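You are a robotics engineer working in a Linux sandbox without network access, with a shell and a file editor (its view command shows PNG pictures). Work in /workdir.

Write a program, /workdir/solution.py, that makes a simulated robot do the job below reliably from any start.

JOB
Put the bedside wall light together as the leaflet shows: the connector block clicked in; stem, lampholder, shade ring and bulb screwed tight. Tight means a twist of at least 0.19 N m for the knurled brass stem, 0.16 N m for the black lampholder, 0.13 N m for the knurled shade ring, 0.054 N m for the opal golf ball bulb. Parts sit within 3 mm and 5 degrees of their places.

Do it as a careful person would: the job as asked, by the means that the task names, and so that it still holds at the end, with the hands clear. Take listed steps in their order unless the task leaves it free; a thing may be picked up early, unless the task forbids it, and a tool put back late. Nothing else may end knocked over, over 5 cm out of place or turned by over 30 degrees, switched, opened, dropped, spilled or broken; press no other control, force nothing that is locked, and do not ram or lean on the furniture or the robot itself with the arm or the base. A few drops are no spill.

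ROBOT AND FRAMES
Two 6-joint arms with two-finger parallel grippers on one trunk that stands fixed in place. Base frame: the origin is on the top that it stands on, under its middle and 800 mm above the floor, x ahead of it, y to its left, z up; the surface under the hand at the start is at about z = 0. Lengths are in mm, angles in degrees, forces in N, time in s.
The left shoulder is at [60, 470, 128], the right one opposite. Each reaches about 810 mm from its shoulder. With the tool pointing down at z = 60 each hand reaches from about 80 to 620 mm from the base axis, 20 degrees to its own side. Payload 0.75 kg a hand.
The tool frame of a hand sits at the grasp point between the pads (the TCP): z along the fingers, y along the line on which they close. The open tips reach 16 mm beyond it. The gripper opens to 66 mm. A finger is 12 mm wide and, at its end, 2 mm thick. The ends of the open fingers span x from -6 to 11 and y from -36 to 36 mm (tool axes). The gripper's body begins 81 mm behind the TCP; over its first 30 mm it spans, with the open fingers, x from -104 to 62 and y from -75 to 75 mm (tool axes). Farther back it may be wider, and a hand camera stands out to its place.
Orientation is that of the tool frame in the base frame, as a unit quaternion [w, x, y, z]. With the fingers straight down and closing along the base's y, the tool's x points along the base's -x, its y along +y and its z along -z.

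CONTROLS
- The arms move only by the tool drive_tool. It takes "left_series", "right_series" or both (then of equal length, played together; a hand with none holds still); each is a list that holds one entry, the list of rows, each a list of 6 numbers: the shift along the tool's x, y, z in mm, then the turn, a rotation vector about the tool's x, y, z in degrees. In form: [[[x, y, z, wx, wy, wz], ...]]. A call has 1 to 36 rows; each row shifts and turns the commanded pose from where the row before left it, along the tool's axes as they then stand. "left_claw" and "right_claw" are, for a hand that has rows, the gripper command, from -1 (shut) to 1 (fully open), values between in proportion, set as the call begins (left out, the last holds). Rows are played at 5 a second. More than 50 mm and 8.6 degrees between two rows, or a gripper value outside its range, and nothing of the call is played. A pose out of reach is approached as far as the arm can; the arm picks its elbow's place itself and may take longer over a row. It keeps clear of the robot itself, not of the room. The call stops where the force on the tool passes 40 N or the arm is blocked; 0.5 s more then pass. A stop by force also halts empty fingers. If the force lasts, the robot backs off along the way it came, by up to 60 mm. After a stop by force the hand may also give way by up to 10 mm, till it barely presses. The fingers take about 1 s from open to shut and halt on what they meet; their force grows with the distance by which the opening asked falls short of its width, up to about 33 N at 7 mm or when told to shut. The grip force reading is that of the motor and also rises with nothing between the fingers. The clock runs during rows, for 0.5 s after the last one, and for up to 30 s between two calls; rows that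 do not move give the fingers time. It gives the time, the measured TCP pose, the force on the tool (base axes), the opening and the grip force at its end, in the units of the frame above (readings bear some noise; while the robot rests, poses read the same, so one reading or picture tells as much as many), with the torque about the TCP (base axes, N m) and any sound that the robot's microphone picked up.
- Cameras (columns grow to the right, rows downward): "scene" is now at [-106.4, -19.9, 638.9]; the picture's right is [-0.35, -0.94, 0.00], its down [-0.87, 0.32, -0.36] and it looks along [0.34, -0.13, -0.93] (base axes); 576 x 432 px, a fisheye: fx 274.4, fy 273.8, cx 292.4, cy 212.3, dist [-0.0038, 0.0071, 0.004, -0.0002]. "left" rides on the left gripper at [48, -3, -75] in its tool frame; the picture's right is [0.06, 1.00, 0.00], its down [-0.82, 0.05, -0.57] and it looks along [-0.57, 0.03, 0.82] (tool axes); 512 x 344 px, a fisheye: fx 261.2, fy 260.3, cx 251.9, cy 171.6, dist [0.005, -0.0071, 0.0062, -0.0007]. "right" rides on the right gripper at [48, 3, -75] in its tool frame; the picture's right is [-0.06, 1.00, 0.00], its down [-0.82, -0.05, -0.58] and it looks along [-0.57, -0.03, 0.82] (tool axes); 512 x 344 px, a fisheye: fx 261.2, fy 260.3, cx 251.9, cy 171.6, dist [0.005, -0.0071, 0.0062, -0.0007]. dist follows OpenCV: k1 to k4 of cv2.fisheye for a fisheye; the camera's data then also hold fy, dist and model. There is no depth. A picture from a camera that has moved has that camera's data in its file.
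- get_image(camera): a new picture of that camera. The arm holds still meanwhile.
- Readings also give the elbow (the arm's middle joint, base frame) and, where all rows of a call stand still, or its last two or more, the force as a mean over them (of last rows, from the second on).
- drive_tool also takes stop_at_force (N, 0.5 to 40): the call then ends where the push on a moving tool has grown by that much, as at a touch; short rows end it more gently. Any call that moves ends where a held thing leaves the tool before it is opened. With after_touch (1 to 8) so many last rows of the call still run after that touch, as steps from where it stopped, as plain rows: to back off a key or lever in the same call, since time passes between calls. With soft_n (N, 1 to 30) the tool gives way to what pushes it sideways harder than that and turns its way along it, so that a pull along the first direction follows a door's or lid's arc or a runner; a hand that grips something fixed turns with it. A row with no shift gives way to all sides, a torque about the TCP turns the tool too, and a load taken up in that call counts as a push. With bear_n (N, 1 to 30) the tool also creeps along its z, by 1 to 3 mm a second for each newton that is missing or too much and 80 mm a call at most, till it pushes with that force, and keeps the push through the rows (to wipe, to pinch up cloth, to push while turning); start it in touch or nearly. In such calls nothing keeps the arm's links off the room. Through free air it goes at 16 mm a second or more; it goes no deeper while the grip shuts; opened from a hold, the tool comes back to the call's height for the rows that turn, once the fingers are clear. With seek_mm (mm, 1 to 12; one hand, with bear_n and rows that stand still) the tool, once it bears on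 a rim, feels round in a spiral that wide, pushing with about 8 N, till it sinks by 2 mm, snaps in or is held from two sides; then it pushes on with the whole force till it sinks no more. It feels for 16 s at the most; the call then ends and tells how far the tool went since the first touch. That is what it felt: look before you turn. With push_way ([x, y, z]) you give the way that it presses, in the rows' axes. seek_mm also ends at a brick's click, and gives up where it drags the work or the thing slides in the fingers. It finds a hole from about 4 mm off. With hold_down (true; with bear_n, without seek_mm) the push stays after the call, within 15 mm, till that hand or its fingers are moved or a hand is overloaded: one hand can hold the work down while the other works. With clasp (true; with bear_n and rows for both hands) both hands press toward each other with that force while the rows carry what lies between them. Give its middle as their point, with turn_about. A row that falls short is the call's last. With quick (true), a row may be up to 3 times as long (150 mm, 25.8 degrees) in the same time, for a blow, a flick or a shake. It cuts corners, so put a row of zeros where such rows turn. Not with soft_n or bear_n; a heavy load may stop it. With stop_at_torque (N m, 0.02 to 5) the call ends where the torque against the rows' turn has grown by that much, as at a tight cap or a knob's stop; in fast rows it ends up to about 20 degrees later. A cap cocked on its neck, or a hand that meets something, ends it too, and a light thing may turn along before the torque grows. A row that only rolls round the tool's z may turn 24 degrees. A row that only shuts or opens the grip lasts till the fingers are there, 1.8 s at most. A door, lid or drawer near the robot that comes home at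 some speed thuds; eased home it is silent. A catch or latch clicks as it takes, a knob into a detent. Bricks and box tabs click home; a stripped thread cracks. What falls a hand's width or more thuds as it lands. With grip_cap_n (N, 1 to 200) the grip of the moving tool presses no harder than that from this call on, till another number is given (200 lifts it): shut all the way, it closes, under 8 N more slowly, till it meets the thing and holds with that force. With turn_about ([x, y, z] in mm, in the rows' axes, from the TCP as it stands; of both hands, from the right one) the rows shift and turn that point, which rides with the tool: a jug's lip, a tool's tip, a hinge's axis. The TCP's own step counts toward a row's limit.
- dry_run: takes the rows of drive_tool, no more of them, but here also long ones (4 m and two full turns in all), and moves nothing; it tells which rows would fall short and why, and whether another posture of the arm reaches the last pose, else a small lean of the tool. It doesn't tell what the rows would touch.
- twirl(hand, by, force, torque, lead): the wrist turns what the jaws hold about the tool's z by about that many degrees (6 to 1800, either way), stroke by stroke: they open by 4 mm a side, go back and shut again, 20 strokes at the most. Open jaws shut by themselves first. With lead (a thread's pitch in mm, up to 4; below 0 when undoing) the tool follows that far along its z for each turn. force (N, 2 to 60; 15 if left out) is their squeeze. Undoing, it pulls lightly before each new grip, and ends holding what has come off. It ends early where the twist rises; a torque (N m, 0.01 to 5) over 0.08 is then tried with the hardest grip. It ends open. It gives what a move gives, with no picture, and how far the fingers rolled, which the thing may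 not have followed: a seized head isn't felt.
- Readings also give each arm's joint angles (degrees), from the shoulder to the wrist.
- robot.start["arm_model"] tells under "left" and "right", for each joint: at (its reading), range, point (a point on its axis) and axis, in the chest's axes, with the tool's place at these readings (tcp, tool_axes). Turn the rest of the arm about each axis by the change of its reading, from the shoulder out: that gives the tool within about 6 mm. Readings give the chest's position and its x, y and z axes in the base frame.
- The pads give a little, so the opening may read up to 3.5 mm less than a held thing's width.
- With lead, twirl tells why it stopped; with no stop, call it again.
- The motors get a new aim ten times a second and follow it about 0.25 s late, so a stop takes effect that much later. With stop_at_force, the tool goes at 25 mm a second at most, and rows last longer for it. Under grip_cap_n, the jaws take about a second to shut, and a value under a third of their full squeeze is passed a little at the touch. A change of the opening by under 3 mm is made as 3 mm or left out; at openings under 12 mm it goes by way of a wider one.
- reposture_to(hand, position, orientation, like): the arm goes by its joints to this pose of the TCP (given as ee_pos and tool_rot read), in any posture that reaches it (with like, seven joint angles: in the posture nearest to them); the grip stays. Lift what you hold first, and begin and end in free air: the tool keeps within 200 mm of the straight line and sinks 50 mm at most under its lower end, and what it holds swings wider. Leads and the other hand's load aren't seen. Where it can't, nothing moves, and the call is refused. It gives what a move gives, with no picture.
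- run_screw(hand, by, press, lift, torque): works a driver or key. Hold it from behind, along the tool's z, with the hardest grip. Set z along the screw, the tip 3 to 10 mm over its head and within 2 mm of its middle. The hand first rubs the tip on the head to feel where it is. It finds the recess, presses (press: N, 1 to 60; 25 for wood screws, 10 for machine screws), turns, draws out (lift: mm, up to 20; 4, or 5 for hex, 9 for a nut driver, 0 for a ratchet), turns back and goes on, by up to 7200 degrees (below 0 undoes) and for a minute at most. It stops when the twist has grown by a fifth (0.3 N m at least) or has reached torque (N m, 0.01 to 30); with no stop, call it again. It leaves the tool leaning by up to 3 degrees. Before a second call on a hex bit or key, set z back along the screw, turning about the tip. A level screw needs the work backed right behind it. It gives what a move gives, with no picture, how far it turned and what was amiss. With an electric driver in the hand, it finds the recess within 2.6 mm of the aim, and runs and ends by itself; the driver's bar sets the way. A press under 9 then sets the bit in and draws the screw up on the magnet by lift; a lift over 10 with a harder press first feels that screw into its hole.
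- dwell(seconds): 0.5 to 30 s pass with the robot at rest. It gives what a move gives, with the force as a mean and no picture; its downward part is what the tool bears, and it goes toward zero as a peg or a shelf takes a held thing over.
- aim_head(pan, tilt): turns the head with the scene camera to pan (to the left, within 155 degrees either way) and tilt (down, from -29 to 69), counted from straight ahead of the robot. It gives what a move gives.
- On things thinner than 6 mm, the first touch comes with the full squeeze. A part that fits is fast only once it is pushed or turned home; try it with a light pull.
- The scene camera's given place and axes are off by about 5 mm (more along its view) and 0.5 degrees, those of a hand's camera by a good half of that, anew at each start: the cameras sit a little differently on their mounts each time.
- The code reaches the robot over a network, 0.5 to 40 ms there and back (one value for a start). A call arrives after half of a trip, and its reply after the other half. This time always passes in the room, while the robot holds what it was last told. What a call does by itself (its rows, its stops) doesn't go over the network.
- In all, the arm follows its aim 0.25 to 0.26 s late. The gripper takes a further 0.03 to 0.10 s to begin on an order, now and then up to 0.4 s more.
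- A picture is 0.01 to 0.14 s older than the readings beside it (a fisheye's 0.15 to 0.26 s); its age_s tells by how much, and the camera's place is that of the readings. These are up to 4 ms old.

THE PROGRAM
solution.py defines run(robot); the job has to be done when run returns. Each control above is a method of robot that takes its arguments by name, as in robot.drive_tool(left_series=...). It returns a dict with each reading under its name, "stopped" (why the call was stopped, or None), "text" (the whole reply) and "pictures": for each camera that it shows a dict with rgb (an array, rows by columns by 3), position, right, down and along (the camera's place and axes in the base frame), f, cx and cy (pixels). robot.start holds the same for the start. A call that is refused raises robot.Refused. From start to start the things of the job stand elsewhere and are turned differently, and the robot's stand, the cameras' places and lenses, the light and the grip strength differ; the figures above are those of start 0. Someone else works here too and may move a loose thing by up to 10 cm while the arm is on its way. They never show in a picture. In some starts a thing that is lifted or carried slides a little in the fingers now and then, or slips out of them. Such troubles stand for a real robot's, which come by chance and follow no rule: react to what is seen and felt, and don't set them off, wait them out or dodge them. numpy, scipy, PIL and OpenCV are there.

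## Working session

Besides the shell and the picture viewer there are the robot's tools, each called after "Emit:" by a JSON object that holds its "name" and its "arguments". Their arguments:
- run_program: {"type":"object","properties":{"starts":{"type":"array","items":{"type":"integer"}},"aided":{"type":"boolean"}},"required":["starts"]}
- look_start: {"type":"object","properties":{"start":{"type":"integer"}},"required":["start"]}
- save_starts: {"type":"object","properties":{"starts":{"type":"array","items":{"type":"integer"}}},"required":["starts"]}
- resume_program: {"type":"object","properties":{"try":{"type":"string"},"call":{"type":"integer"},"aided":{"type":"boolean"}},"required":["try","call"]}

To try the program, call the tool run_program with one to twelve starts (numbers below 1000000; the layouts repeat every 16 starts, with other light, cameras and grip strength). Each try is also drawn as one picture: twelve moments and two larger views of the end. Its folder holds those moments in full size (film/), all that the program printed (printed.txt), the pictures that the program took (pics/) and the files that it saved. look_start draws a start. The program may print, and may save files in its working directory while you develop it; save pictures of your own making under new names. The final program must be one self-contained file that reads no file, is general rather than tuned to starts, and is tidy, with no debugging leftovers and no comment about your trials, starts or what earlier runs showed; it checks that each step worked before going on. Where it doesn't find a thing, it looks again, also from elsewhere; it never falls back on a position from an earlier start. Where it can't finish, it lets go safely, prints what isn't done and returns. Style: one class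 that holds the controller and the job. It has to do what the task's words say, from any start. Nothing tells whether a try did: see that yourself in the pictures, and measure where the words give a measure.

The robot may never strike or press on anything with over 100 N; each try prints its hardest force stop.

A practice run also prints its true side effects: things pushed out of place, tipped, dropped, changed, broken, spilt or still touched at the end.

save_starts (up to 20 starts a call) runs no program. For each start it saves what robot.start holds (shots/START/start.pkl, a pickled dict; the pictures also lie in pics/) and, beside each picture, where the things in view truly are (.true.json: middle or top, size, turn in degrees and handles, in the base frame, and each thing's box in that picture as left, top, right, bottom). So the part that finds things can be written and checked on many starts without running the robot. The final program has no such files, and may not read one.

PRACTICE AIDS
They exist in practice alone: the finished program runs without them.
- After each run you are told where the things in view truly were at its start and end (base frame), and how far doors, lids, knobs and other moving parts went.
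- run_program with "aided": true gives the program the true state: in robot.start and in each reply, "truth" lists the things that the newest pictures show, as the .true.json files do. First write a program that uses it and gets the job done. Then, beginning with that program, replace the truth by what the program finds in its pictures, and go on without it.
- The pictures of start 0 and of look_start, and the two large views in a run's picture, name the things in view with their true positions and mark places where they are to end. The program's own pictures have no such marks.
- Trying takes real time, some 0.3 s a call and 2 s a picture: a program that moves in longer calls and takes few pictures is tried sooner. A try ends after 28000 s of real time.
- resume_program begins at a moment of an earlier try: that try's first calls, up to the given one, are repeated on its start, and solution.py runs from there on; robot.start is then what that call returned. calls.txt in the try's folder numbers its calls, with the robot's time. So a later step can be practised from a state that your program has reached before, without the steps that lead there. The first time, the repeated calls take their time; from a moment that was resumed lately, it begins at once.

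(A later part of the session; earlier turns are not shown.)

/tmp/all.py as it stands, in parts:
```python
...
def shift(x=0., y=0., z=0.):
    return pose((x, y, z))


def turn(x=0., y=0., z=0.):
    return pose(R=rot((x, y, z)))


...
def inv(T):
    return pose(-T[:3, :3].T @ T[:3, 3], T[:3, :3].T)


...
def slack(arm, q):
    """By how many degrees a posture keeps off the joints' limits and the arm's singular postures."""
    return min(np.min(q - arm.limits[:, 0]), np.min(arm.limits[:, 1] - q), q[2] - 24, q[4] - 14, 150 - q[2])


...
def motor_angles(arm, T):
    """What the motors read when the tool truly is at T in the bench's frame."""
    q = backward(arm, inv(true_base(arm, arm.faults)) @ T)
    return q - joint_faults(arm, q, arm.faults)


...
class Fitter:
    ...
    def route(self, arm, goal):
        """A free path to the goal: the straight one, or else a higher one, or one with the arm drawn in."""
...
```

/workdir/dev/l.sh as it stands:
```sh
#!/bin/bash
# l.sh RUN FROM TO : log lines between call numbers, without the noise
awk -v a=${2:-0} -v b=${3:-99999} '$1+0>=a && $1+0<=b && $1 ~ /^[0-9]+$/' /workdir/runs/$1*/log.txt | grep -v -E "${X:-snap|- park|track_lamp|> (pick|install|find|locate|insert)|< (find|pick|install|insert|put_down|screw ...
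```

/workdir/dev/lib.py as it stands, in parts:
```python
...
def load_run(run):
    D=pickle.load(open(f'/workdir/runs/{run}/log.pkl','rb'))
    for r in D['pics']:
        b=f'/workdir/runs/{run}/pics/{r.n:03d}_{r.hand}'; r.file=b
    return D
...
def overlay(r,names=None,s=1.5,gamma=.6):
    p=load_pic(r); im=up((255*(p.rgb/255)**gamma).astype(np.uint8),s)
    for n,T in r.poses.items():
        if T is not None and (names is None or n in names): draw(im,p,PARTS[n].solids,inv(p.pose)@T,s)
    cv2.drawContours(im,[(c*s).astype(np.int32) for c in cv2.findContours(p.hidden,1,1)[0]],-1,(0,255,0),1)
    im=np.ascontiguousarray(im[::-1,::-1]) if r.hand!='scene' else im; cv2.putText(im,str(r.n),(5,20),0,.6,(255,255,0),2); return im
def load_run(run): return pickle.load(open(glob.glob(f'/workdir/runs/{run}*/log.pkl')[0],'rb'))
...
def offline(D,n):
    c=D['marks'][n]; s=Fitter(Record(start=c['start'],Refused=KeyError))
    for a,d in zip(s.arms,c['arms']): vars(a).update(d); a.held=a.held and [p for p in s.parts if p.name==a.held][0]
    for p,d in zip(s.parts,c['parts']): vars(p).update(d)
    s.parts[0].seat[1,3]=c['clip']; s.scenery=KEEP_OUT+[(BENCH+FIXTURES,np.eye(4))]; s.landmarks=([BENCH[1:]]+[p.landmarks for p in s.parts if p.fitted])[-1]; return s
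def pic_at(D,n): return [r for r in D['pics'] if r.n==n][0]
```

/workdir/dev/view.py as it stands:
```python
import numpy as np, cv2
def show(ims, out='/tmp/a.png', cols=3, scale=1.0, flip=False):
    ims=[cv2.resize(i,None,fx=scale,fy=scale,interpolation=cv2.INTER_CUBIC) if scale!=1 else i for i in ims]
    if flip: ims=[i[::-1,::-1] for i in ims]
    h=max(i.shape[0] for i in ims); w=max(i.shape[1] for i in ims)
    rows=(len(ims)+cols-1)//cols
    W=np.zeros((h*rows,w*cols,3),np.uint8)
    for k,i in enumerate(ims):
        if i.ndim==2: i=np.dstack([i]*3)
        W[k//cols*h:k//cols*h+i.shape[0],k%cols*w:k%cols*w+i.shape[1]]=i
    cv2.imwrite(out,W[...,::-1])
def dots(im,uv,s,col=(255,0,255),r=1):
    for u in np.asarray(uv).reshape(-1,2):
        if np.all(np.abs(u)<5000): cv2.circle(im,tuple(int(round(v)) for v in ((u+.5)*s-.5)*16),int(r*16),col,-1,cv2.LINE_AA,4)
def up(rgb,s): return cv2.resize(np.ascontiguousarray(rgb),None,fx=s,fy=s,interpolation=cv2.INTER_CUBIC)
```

```bash
cd /workdir && cat > /tmp/v.py <<'E'
exec(open('/workdir/dev/lib.py').read())
D=load_run('029_start24')
for n in (571,):
    name,k,r=D['calls'][n-1]; print(name,len(k['right_series'][0]),np.array(k['right_series'][0]).round(1)[:40].tolist()); print(r['text'][:900])
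s=offline(D,552); arm=s.arms[1]; part=s.parts[-1]
r=pic_at(D,570); arm.q=r.q; arm.held=part; arm.grip=pic_at(D,572).grip; arm.opening=43; part.pose=r.poses['bulb']; s.arms[0].q=s.arms[0].home
end=shift(z=132)@turn(z=60); goal=motor_angles(arm,shift(z=part.above)@end@inv(arm.grip)); print('q',arm.q,'goal',goal,slack(arm,goal))
print(np.array(s.route(arm,goal)))
E
python3 /tmp/v.py; W=200 dev/l.sh 029_start28 520 541 | tail -12
```

```text
drive_tool 29 [[4.5, -0.4, -8.1, 0.1, -0.0, -0.1], [12.6, -0.9, -19.3, 0.3, 0.1, 0.0], [14.0, -0.8, -18.4, 0.1, 0.1, 0.1], [15.0, -0.2, -17.5, 0.0, 0.1, 0.1], [15.9, 0.5, -16.7, -0.0, 0.0, 0.2], [16.7, 1.1, -15.8, -0.1, 0.0, 0.2], [17.5, 1.8, -14.8, -0.2, -0.0, 0.2], [18.2, 2.4, -13.8, -0.3, -0.0, 0.2], [7.2, 3.1, -11.9, 0.4, -1.3, 0.2], [-27.9, 3.5, -4.0, 1.2, -2.3, -0.1], [-17.3, 5.0, -9.5, 1.5, -3.9, 0.0], [-17.8, 5.9, -9.2, 1.3, -3.9, 0.0], [-18.2, 6.8, -8.8, 1.2, -4.0, -0.0], [-18.5, 7.7, -8.4, 1.0, -4.0, -0.1], [-18.8, 8.7, -8.0, 0.8, -4.1, -0.1], [-18.9, 9.6, -7.5, 0.6, -4.1, -0.1], [-19.0, 10.6, -7.0, 0.4, -4.1, -0.1], [-18.8, 11.5, -6.5, 0.2, -4.1, -0.1], [-18.4, 12.4, -6.0, -0.0, -4.1, -0.1], [-18.0, 13.2, -5.4, -0.2, -4.0, -0.1], [-17.6, 14.0, -5.0, -0.4, -4.0, -0.1], [-17.1, 14.7, -4.5, -0.6, -3.9, -0.1], [-16.5, 15.4, -4.0, -0.8, -3.9, -0.1], [-16.0, 16.1, -3.6, -0.9, -3.8, -0.0], [-14.3, 15.9, -1.6, -1.0, -3.4, 0.0], [3.4, 1.6, 22.6, 0.0, 2.2, -0.2], [1.6, 0.8, 11.3, 0.0, 1.1, -0.1], [0.6, 0.3, 4.5, 0.0, 0.4, -0.0], [0.0, 0.0, 0.0, 0.0, 0.0, 0.0]]
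time: 1179.1
left_ee_pos: [0.0, 282.3, 233.8]
left_tool_rot: [0.005, 0.806, 0.592, -0.002]
left_wrist_force: [-0.2, -1.1, 0.0]
left_moment: [0.0, -0.03, -0.04]
left_opening: 65.4
left_grasp_force: 0.0
left_joint angles: [108.2, -31.1, 0.0, 117.7, -0.4, 93.0, 0.7]
left_elbow: [92.1, 569.0, 416.0]
right_ee_pos: [324.2, -296.5, 219.3]
right_tool_rot: [-0.324, -0.455, 0.809, -0.183]
right_wrist_force: [0.4, -0.5, -4.9]
right_moment: [0.29, -0.23, 0.06]
right_opening: 42.2
right_grasp_force: 13.6
right_joint angles: [41.0, 17.3, 0.0, 79.0, -15.0, 125.0, -21.8]
right_elbow: [169.9, -374.0, 397.0]
right hand out of reach, approached as far as the arm can: row 8 (row 8: joint 5 at its end (1 is at the shoulder); short by 8.0 mm and 0.0 degrees)
right joints allow a turn about the tool's z of: [190.0, -150.0]
chest position: [-0.2, -0.1, 127.8]
chest axes: [[1.0, 0.0, 0.0], [0.0, 1.0, 0.0], [0.0,
q [ 40.43  27.23  95.93 -12.47  99.27 -16.47] goal [66.03 39.49 33.91 -4.26 90.93 -0.21] 9.913349396054315
[[ 40.71  16.5   75.81 -15.5  129.6  -23.05]
 [ 66.03  35.52  33.91  -4.26  90.93  -0.21]
 [ 66.03  39.49  33.91  -4.26  90.93  -0.21]]
 523 1107 > fit bulb
 523 1107 == MARK find bulb
 525 1110 == MARK inspect bulb
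 525 1110 > inspect bulb
 529 1119 fit bulb <[0.0 0.0 132.0] t0.0 h0> -> <[-1.6 1.0 129.6] t3.4 h0> 0.19 of 179
 529 1119 fit bulb <[0.0 0.0 137.7] t0.0 h0> -> <[1.1 -0.2 137.3] t2.0 h0> 0.17 of 193
 529 1119 fit bulb <[0.0 0.0 143.3] t0.0 h0> -> <[1.6 -1.2 143.9] t3.0 h0> 0.16 of 210
 529 1119 fit bulb <[0.0 0.0 149.0] t0.0 h0> -> <[0.5 -2.8 147.1] t4.8 h-0> 0.20 of 225
 529 1119 < inspect False bulb: unknown; true [136.4 -309.7 29.0] 
 535 1133 < locate True bulb: mine [134.1 -285.7 23.9] t44.3 ERR [-2.4 23.9 -5.1] t71 y-73 cpu 5
 535 1133 - choose_move move(bulb right tilt 45 w 45 final True <[143.6 -260.7 -3.5] t44.3 h-111> -> <[0.0 0.0 132.0] t0.0 h-30>) 
 541 1154 - confirm (<[143.4 -261.0 -3.5] t44.3 h-111>,0.3) [r [112.0 -289.4 86.9] t21 r-36 o66.0 F[-1.1 0.9 3.3] tw-0.06] bulb: mine [133.8 -285.9 24.0] t44.3 ERR [-2.6 23.8 -5.0] t71 y-73 
```

```bash
cd /workdir && cat > /tmp/v.py <<'E'
exec(open('/workdir/dev/lib.py').read())
import os,re,collections
D=load_run('029_start24'); print([k for k in D['calls'][570][2] if not k.startswith(('left','right'))]); s=offline(D,552); print(s.arms[1].limits.tolist())
c=collections.Counter()
for run in sorted(glob.glob('/workdir/runs/02[689]_*')):
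    for i,(n,k,r) in enumerate(load_run(os.path.basename(run))['calls']):
        for l in r.get('text','').split('\n'):
            if not re.match(r'(time|left_|right_|chest|head|\w+ joints allow|heard|stopped|picture|mean)',l):
                c[re.sub(r'[-\d.]+','N',l)[:150]]+=1
                if 'out of reach' in l: print(run[-12:],i+1,len((k.get('left_series') or k.get('right_series'))[0]),l[40:200])
for k,v in c.most_common(12): print(v,k)
D=load_run('029_start28'); ims=[overlay(r,['bulb'],1.3) for r in D['pics'] if 529<r.n<=541 and r.hand!='scene']
show(ims,cols=2)
E
python3 /tmp/v.py
```

```text
['stopped', 'text', 'time', 'chest position', 'chest axes', 'head pan, tilt']
[[-175.0, 175.0], [-104.0, 70.0], [2.0, 178.0], [-175.0, 175.0], [-105.0, 126.0], [-175.0, 175.0]]
s/026_start6 255 17 ar as the arm can: row 12 (row 12: joint 6 at its end (1 is at the shoulder); short by 4.0 mm and 4.0 degrees)
/028_start30 504 13 r as the arm can: row 10 (row 10: the arm would meet the other arm; short by 27.0 mm and 4.0 degrees)
/028_start30 506 6 ar as the arm can: row 2 (row 2: the arm would meet the other arm; short by 3.0 mm and 1.0 degrees)
/028_start30 509 5 ar as the arm can: row 2 (row 2: the arm would meet the other arm; short by 5.0 mm and 2.0 degrees)
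/028_start30 510 5 ar as the arm can: row 2 (row 2: the arm would meet the other arm; short by 5.0 mm and 2.0 degrees)
/028_start30 511 5 ar as the arm can: row 2 (row 2: the arm would meet the other arm; short by 4.0 mm and 1.0 degrees)
/028_start30 512 5 ar as the arm can: row 2 (row 2: the arm would meet the other arm; short by 4.0 mm and 1.0 degrees)
/028_start30 513 5 ar as the arm can: row 2 (row 2: the arm would meet the other arm; short by 4.0 mm and 1.0 degrees)
/028_start30 514 11 ar as the arm can: row 4 (row 4: the arm would meet the other arm; short by 3.0 mm and 1.0 degrees)
/028_start30 520 6 ar as the arm can: row 3 (row 3: the arm would meet the other arm; short by 6.0 mm and 1.0 degrees)
/028_start30 521 5 ar as the arm can: row 2 (row 2: the arm would meet the other arm; short by 6.0 mm and 1.0 degrees)
/028_start30 522 5 ar as the arm can: row 2 (row 2: the arm would meet the other arm; short by 7.0 mm and 1.0 degrees)
/028_start30 523 5 ar as the arm can: row 2 (row 2: the arm would meet the other arm; short by 7.0 mm and 1.0 degrees)
/028_start30 524 5 ar as the arm can: row 2 (row 2: the arm would meet the other arm; short by 8.0 mm and 2.0 degrees)
/028_start30 531 6 ar as the arm can: row 3 (row 3: the arm would meet the other arm; short by 9.0 mm and 1.0 degrees)
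/028_start30 532 5 ar as the arm can: row 2 (row 2: the arm would meet the other arm; short by 8.0 mm and 1.0 degrees)
/028_start30 533 5 ar as the arm can: row 2 (row 2: the arm would meet the other arm; short by 7.0 mm and 1.0 degrees)
/028_start30 534 5 ar as the arm can: row 2 (row 2: the arm would meet the other arm; short by 7.0 mm and 1.0 degrees)
/028_start30 535 5 ar as the arm can: row 2 (row 2: the arm would meet the other arm; short by 7.0 mm and 1.0 degrees)
/028_start30 542 6 ar as the arm can: row 2 (row 2: the arm would meet the other arm; short by 5.0 mm and 1.0 degrees)
/028_start30 543 6 ar as the arm can: row 2 (row 2: the arm would meet the other arm; short by 4.0 mm and 1.0 degrees)
/028_start30 544 6 ar as the arm can: row 2 (row 2: the arm would meet the other arm; short by 3.0 mm and 0.0 degrees)
/028_start30 545 6 ar as the arm can: row 2 (row 2: the arm would meet the other arm; short by 4.0 mm and 1.0 degrees)
/028_start30 546 6 ar as the arm can: row 3 (row 3: the arm would meet the other arm; short by 8.0 mm and 1.0 degrees)
/028_start30 554 4 ar as the arm can: row 2 (row 2: the arm would meet the other arm; short by 4.0 mm and 1.0 degrees)
/028_start30 555 4 ar as the arm can: row 2 (row 2: the arm would meet the other arm; short by 4.0 mm and 0.0 degrees)
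/028_start30 556 4 ar as the arm can: row 2 (row 2: the arm would meet the other arm; short by 4.0 mm and 0.0 degrees)
/028_start30 557 4 ar as the arm can: row 2 (row 2: the arm would meet the other arm; short by 4.0 mm and 0.0 degrees)
/028_start30 564 6 ar as the arm can: row 3 (row 3: the arm would meet the other arm; short by 9.0 mm and 1.0 degrees)
/028_start30 565 5 ar as the arm can: row 2 (row 2: the arm would meet the other arm; short by 10.0 mm and 1.0 degrees)
/028_start30 566 5 ar as the arm can: row 2 (row 2: the arm would meet the other arm; short by 8.0 mm and 1.0 degrees)
/028_start30 567 5 ar as the arm can: row 2 (row 2: the arm would meet the other arm; short by 7.0 mm and 1.0 degrees)
/028_start30 568 5 ar as the arm can: row 2 (row 2: the arm would meet the other arm; short by 7.0 mm and 1.0 degrees)
/028_start30 575 6 ar as the arm can: row 3 (row 3: the arm would meet the other arm; short by 6.0 mm and 1.0 degrees)
/028_start30 576 5 ar as the arm can: row 2 (row 2: the arm would meet the other arm; short by 5.0 mm and 1.0 degrees)
/028_start30 577 5 ar as the arm can: row 2 (row 2: the arm would meet the other arm; short by 8.0 mm and 1.0 degrees)
/028_start30 578 5 ar as the arm can: row 2 (row 2: the arm would meet the other arm; short by 9.0 mm and 1.0 degrees)
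/028_start30 579 5 ar as the arm can: row 3 (row 3: the arm would meet the other arm; short by 3.0 mm and 0.0 degrees)
/029_start24 571 29 ar as the arm can: row 8 (row 8: joint 5 at its end (1 is at the shoulder); short by 8.0 mm and 0.0 degrees)
/029_start24 576 36 ar as the arm can: row 1 (row 1: joint 5 at its end (1 is at the shoulder); short by 31.0 mm and 6.0 degrees)
/029_start24 577 28 ar as the arm can: row 19 (row 19: the arm would meet the other arm; short by 6.0 mm and 1.0 degrees)
/029_start24 580 29 ar as the arm can: row 7 (row 7: the arm would meet the other arm; short by 12.0 mm and 2.0 degrees)
/029_start24 581 30 ar as the arm can: row 12 (row 12: the arm would meet the other arm; short by 10.0 mm and 2.0 degrees)
/029_start24 609 29 ar as the arm can: row 8 (row 8: joint 5 at its end (1 is at the shoulder); short by 17.0 mm and 0.0 degrees)
/029_start24 614 36 ar as the arm can: row 1 (row 1: joint 5 at its end (1 is at the shoulder); short by 29.0 mm and 6.0 degrees)
/029_start24 615 27 ar as the arm can: row 21 (row 21: the arm would meet the other arm; short by 4.0 mm and 1.0 degrees)
/029_start24 618 26 ar as the arm can: row 6 (row 6: the arm would meet the other arm; short by 10.0 mm and 2.0 degrees)
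/029_start24 645 29 ar as the arm can: row 8 (row 8: joint 5 at its end (1 is at the shoulder); short by 12.0 mm and 0.0 degrees)
/029_start24 650 36 ar as the arm can: row 1 (row 1: joint 5 at its end (1 is at the shoulder); short by 31.0 mm and 6.0 degrees)
/029_start24 651 28 ar as the arm can: row 23 (row 23: the arm would meet the other arm; short by 6.0 mm and 1.0 degrees)
/029_start24 654 25 ar as the arm can: row 6 (row 6: the arm would meet the other arm; short by 12.0 mm and 2.0 degrees)
/029_start24 655 29 ar as the arm can: row 9 (row 9: the arm would meet the other arm; short by 12.0 mm and 2.0 degrees)
/029_start24 656 30 ar as the arm can: row 10 (row 10: the arm would meet the other arm; short by 11.0 mm and 2.0 degrees)
/029_start24 657 30 ar as the arm can: row 7 (row 7: the arm would meet the other arm; short by 10.0 mm and 2.0 degrees)
/029_start24 658 33 ar as the arm can: row 3 (row 3: joint 5 at its end (1 is at the shoulder); short by 9.0 mm and 1.0 degrees)
/029_start24 659 9 ar as the arm can: row 4 (row 4: joint 5 at its end (1 is at the shoulder); short by 4.0 mm and 0.0 degrees)
3744 taken
635 stops so far: N, the hardest at N N
46 right hand out of reach, approached as far as the arm can: row N (row N: the arm would meet the other arm; short by N mm and N degrees)
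9 right hand out of reach, approached as far as the arm can: row N (row N: joint N at its end (N is at the shoulder); short by N mm and N degrees)
1 left hand out of reach, approached as far as the arm can: row N (row N: the arm would meet the other arm; short by N mm and N degrees)
```

View /tmp/a.png

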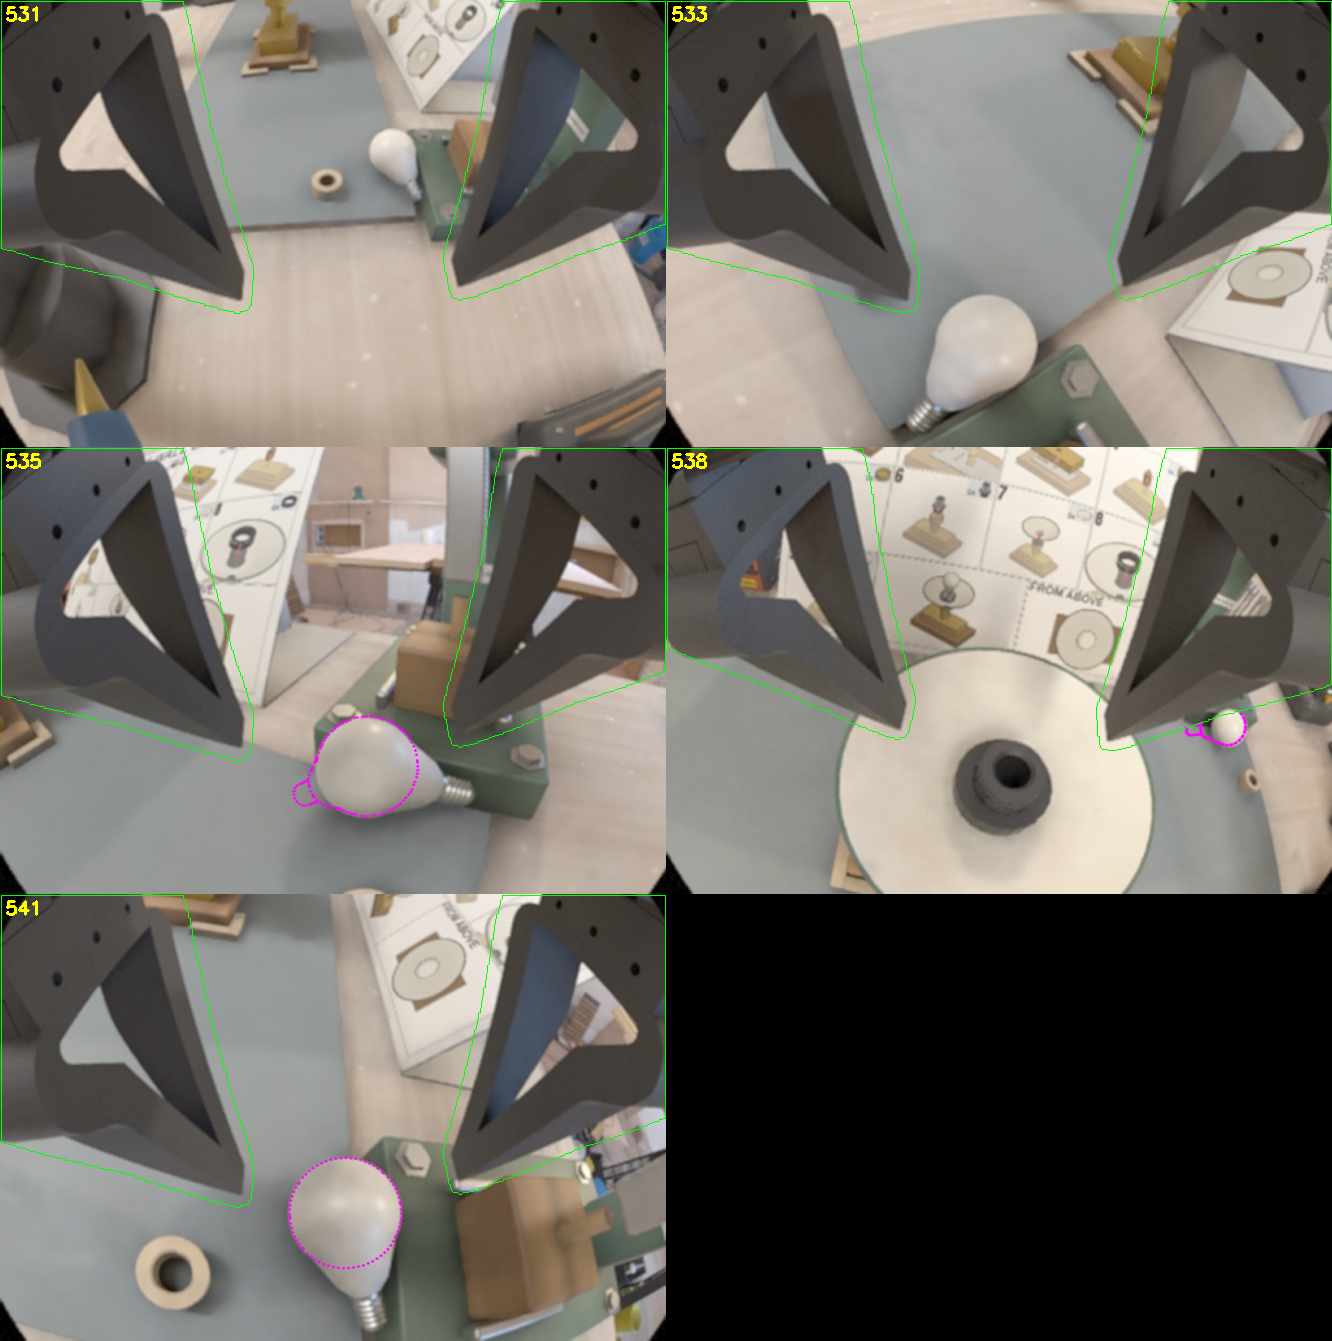

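```bash
cd /workdir && wc -l src/*.py && cat src/m_motion.py
```

```text
   86 src/a_geom.py
  282 src/b_vision.py
  191 src/c_arm.py
  150 src/d_shapes.py
   88 src/e_room.py
   64 src/f_sight.py
  196 src/g_search.py
  149 src/m_motion.py
  235 src/n_look.py
  195 src/o_handle.py
  256 src/p_job.py
    4 src/z_run.py
 1896 total


def demand(condition, trouble):
    """Breaks off the present step unless the condition holds."""
    if not condition:
        raise RuntimeError(trouble)


class Fitter:
    """Puts the wall light together."""

    def __init__(self, robot):
        self.robot = robot
        self.arms = [make_arm(robot.start, hand) for hand in ('left', 'right')]
        self.parts = make_parts()
        self.block, self.cover, _, _, _, self.shade, _, _ = self.parts
        self.scenery, self.phantoms, self.landmarks, self.sounds = [], [], BENCH, []
        self.note(robot.start)

    # -------------------------------------------------------------- motion

    def note(self, reply):
        self.reply = reply
        self.sounds.append(str(reply.get('heard', '')))
        for arm in self.arms:
            arm.q = read_joints(arm, reply)
            arm.opening, arm.force = reply[arm.hand + '_opening'], np.array(reply[arm.hand + '_wrist_force'])
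            arm.twist = -np.dot(reply[arm.hand + '_moment'], read_pose(reply, arm.hand)[:3, 2])

    def send(self, arm, commands, opening=None, **options):
        """Plays commands for the joints as rows for the tool; tells whether all were played."""
        arm.parked = False
        for first in range(0, len(commands), 36):
            aims = [forward(arm, q)[0] for q in [arm.command] + commands[first:first + 36]]
            call = {arm.hand + '_series': [[untwist(inv(a) @ b).round(5).tolist() for a, b in zip(aims, aims[1:])]]}
            if opening is not None:
                call[arm.hand + '_claw'] = float(np.clip(opening / 33 - 1, -1, 1))
            self.note(self.robot.drive_tool(**call, **options))
            if self.reply['stopped']:
                arm.command = arm.q.copy()
                return False
            arm.command = commands[first:first + 36][-1]
        return True

    def follow(self, arm, path, speed=1., still=1, free=True, **options):
        """Leads the joints along a path of angles, commanding each ahead by its lag."""
        ways, here, commands = play_of(arm, arm.q, arm.command), arm.q, []
        for q in paced(arm, [arm.q] + list(path), speed):
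            ways = np.clip(ways + (q - here) / .04, -1, 1)
            last, ahead, here = (commands or [arm.command])[-1], q - lag(arm, q, ways), q
            commands += paced(arm, [last, ahead], 1.55, ease=False)
        done = self.send(arm, commands + commands[-1:] * still, **options)
        if done and free:
            ways = np.where(np.abs(ways) == 1, ways, play_of(arm, arm.q, arm.command))
            arm.command = arm.command + .7 * (arm.q - lag(arm, arm.q, ways) - arm.command)
        return done

    def tool(self, arm):
        return true_tool(arm, arm.q)

    def other(self, arm):
        return self.arms[arm is self.arms[0]]

    def bodies(self, but=None):
        return [(part.solids, part.pose) for part in self.parts if part.pose is not None and part is not but]

    def obstacles(self, arm, but=None):
        return self.scenery + self.phantoms + self.bodies(but) + [(MAST, true_base(arm, arm.faults))]

    def bulk(self, arm):
        return [cluster(arm_balls(arm, arm.q, hand_balls(arm.opening)[::3]))], np.eye(4)

    def clearance(self, arm, path, bodies, hand):
        return gap(np.vstack([arm_balls(arm, q, hand) for q in path]), bodies)

    def route(self, arm, goal):
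        """A free path to the goal: the straight one, or else a higher one, or one with the arm drawn in."""
        hand, bodies = hand_balls(arm.opening), self.obstacles(arm, arm.held) + [self.bulk(self.other(arm))]
        if arm.held:
            hand = np.vstack([hand, move_balls(arm.grip, arm.held.balls)])
        ends = [(balls[:, :3], gaps(balls, bodies, 14)) for balls in (arm_balls(arm, q, hand) for q in (arm.q, goal))]

        def lack(via):
            """How far a path falls short of the wanted room, and of the least; both are less near a tight end."""
            balls = np.array([arm_balls(arm, q, hand) for q in paced(arm, [arm.q] + via + [goal], .6, ease=False)])
            rooms = gaps(np.vstack(balls), bodies, 14).reshape(balls.shape[:2])
            wanted = np.min([room - 1.5 + .15 * np.linalg.norm(balls[..., :3] - at, axis=-1) for at, room in ends], 0)
            return np.max(np.minimum(wanted, 12) - rooms), np.max(np.minimum(wanted, 4) - 2 - rooms)

        def raised(q, height):
            lifted = motor_angles(arm, shift(z=height) @ true_tool(arm, q)) if height else q
            return lifted if slack(arm, lifted) > -5 and abs(lifted - q).max() < 90 else q - (0, height / 8, 0, 0, 0, 0)

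        def level(height):
            return [raised(q, max(0, height - true_tool(arm, q)[2, 3])) for q in (arm.q, goal)]

        def folded(q, share):
            return q + share * (arm.home - q) * (0, 1, 1, 1, 1, 0)

        vias = [level(height) for height in (0, 90, 120, 160, 200, 250, 290)]
        vias += [[a, folded(a, share), folded(b, share), b] for share in (.3, .6, 1) for a, b in vias[::2]]
        found = []
        for via in vias:
            found.append((*lack(via), via))
            if found[-1][0] <= 0:
                break
        _, short, via = min(found, key=lambda f: (f[1] > 0, f[0]))
        demand(short <= 0, 'the arm has no free way')
        return via + [goal]

    def travel(self, arm, goal):
        if not self.other(arm).held:
            self.park(self.other(arm))
        demand(self.follow(arm, self.route(arm, goal), .8 if arm.held else 1.3), 'the arm was stopped on its way')

    def park(self, arm):
        if not arm.parked:
            demand(self.follow(arm, self.route(arm, arm.home), 1.4), 'the arm was stopped on its way back')
            arm.parked = True

    def slide(self, arm, goal, speed=.3, **options):
        """Moves the tool straight to a pose."""
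        path = line(arm, self.tool(arm), goal)
        demand(slack(arm, path[-1]) > -4 and np.abs(np.diff([arm.q] + path, axis=0)).max() < 30, 'out of reach')
        return self.follow(arm, path, speed, **options)

    def settle(self, arm, goal, within=.7, tries=6, point=(0, 0, 0)):
        """Corrects the tool's pose till a point that rides with it is where the goal has it."""
        for _ in range(tries):
            miss = apply(self.tool(arm), point) - apply(goal, point)
            if np.linalg.norm(miss * (1, 1, .5)) < within and angle_between(self.tool(arm)[:3, 0], goal[:3, 0]) < 1.5:
                break
            demand(self.slide(arm, goal, .4), 'the hand met something')

    def roll(self, arm, angle, pace, still=0, **options):
        """Rolls the hand clockwise, or back, to an angle of the wrist, by so many degrees a row."""
        goal = np.r_[arm.command[:5], arm.sense * angle]
        rows = int(abs(goal[5] - arm.command[5]) / pace) + 1
        return self.send(arm, list(np.linspace(arm.command, goal, rows + 1)[1:]) + [goal] * still, **options)

    def spread(self, arm, opening):
        self.send(arm, [arm.command] * 4, opening, grip_cap_n=200)

    def shut(self, arm, squeeze):
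        """Shuts the fingers, and waits till they press."""
        self.send(arm, [arm.command] * (8 if squeeze >= 8 else 12), 0, grip_cap_n=squeeze)
        for _ in range(4):
            if self.reply[arm.hand + '_grasp_force'] < .6 * min(squeeze, 20):
                self.send(arm, [arm.command] * 3)
```

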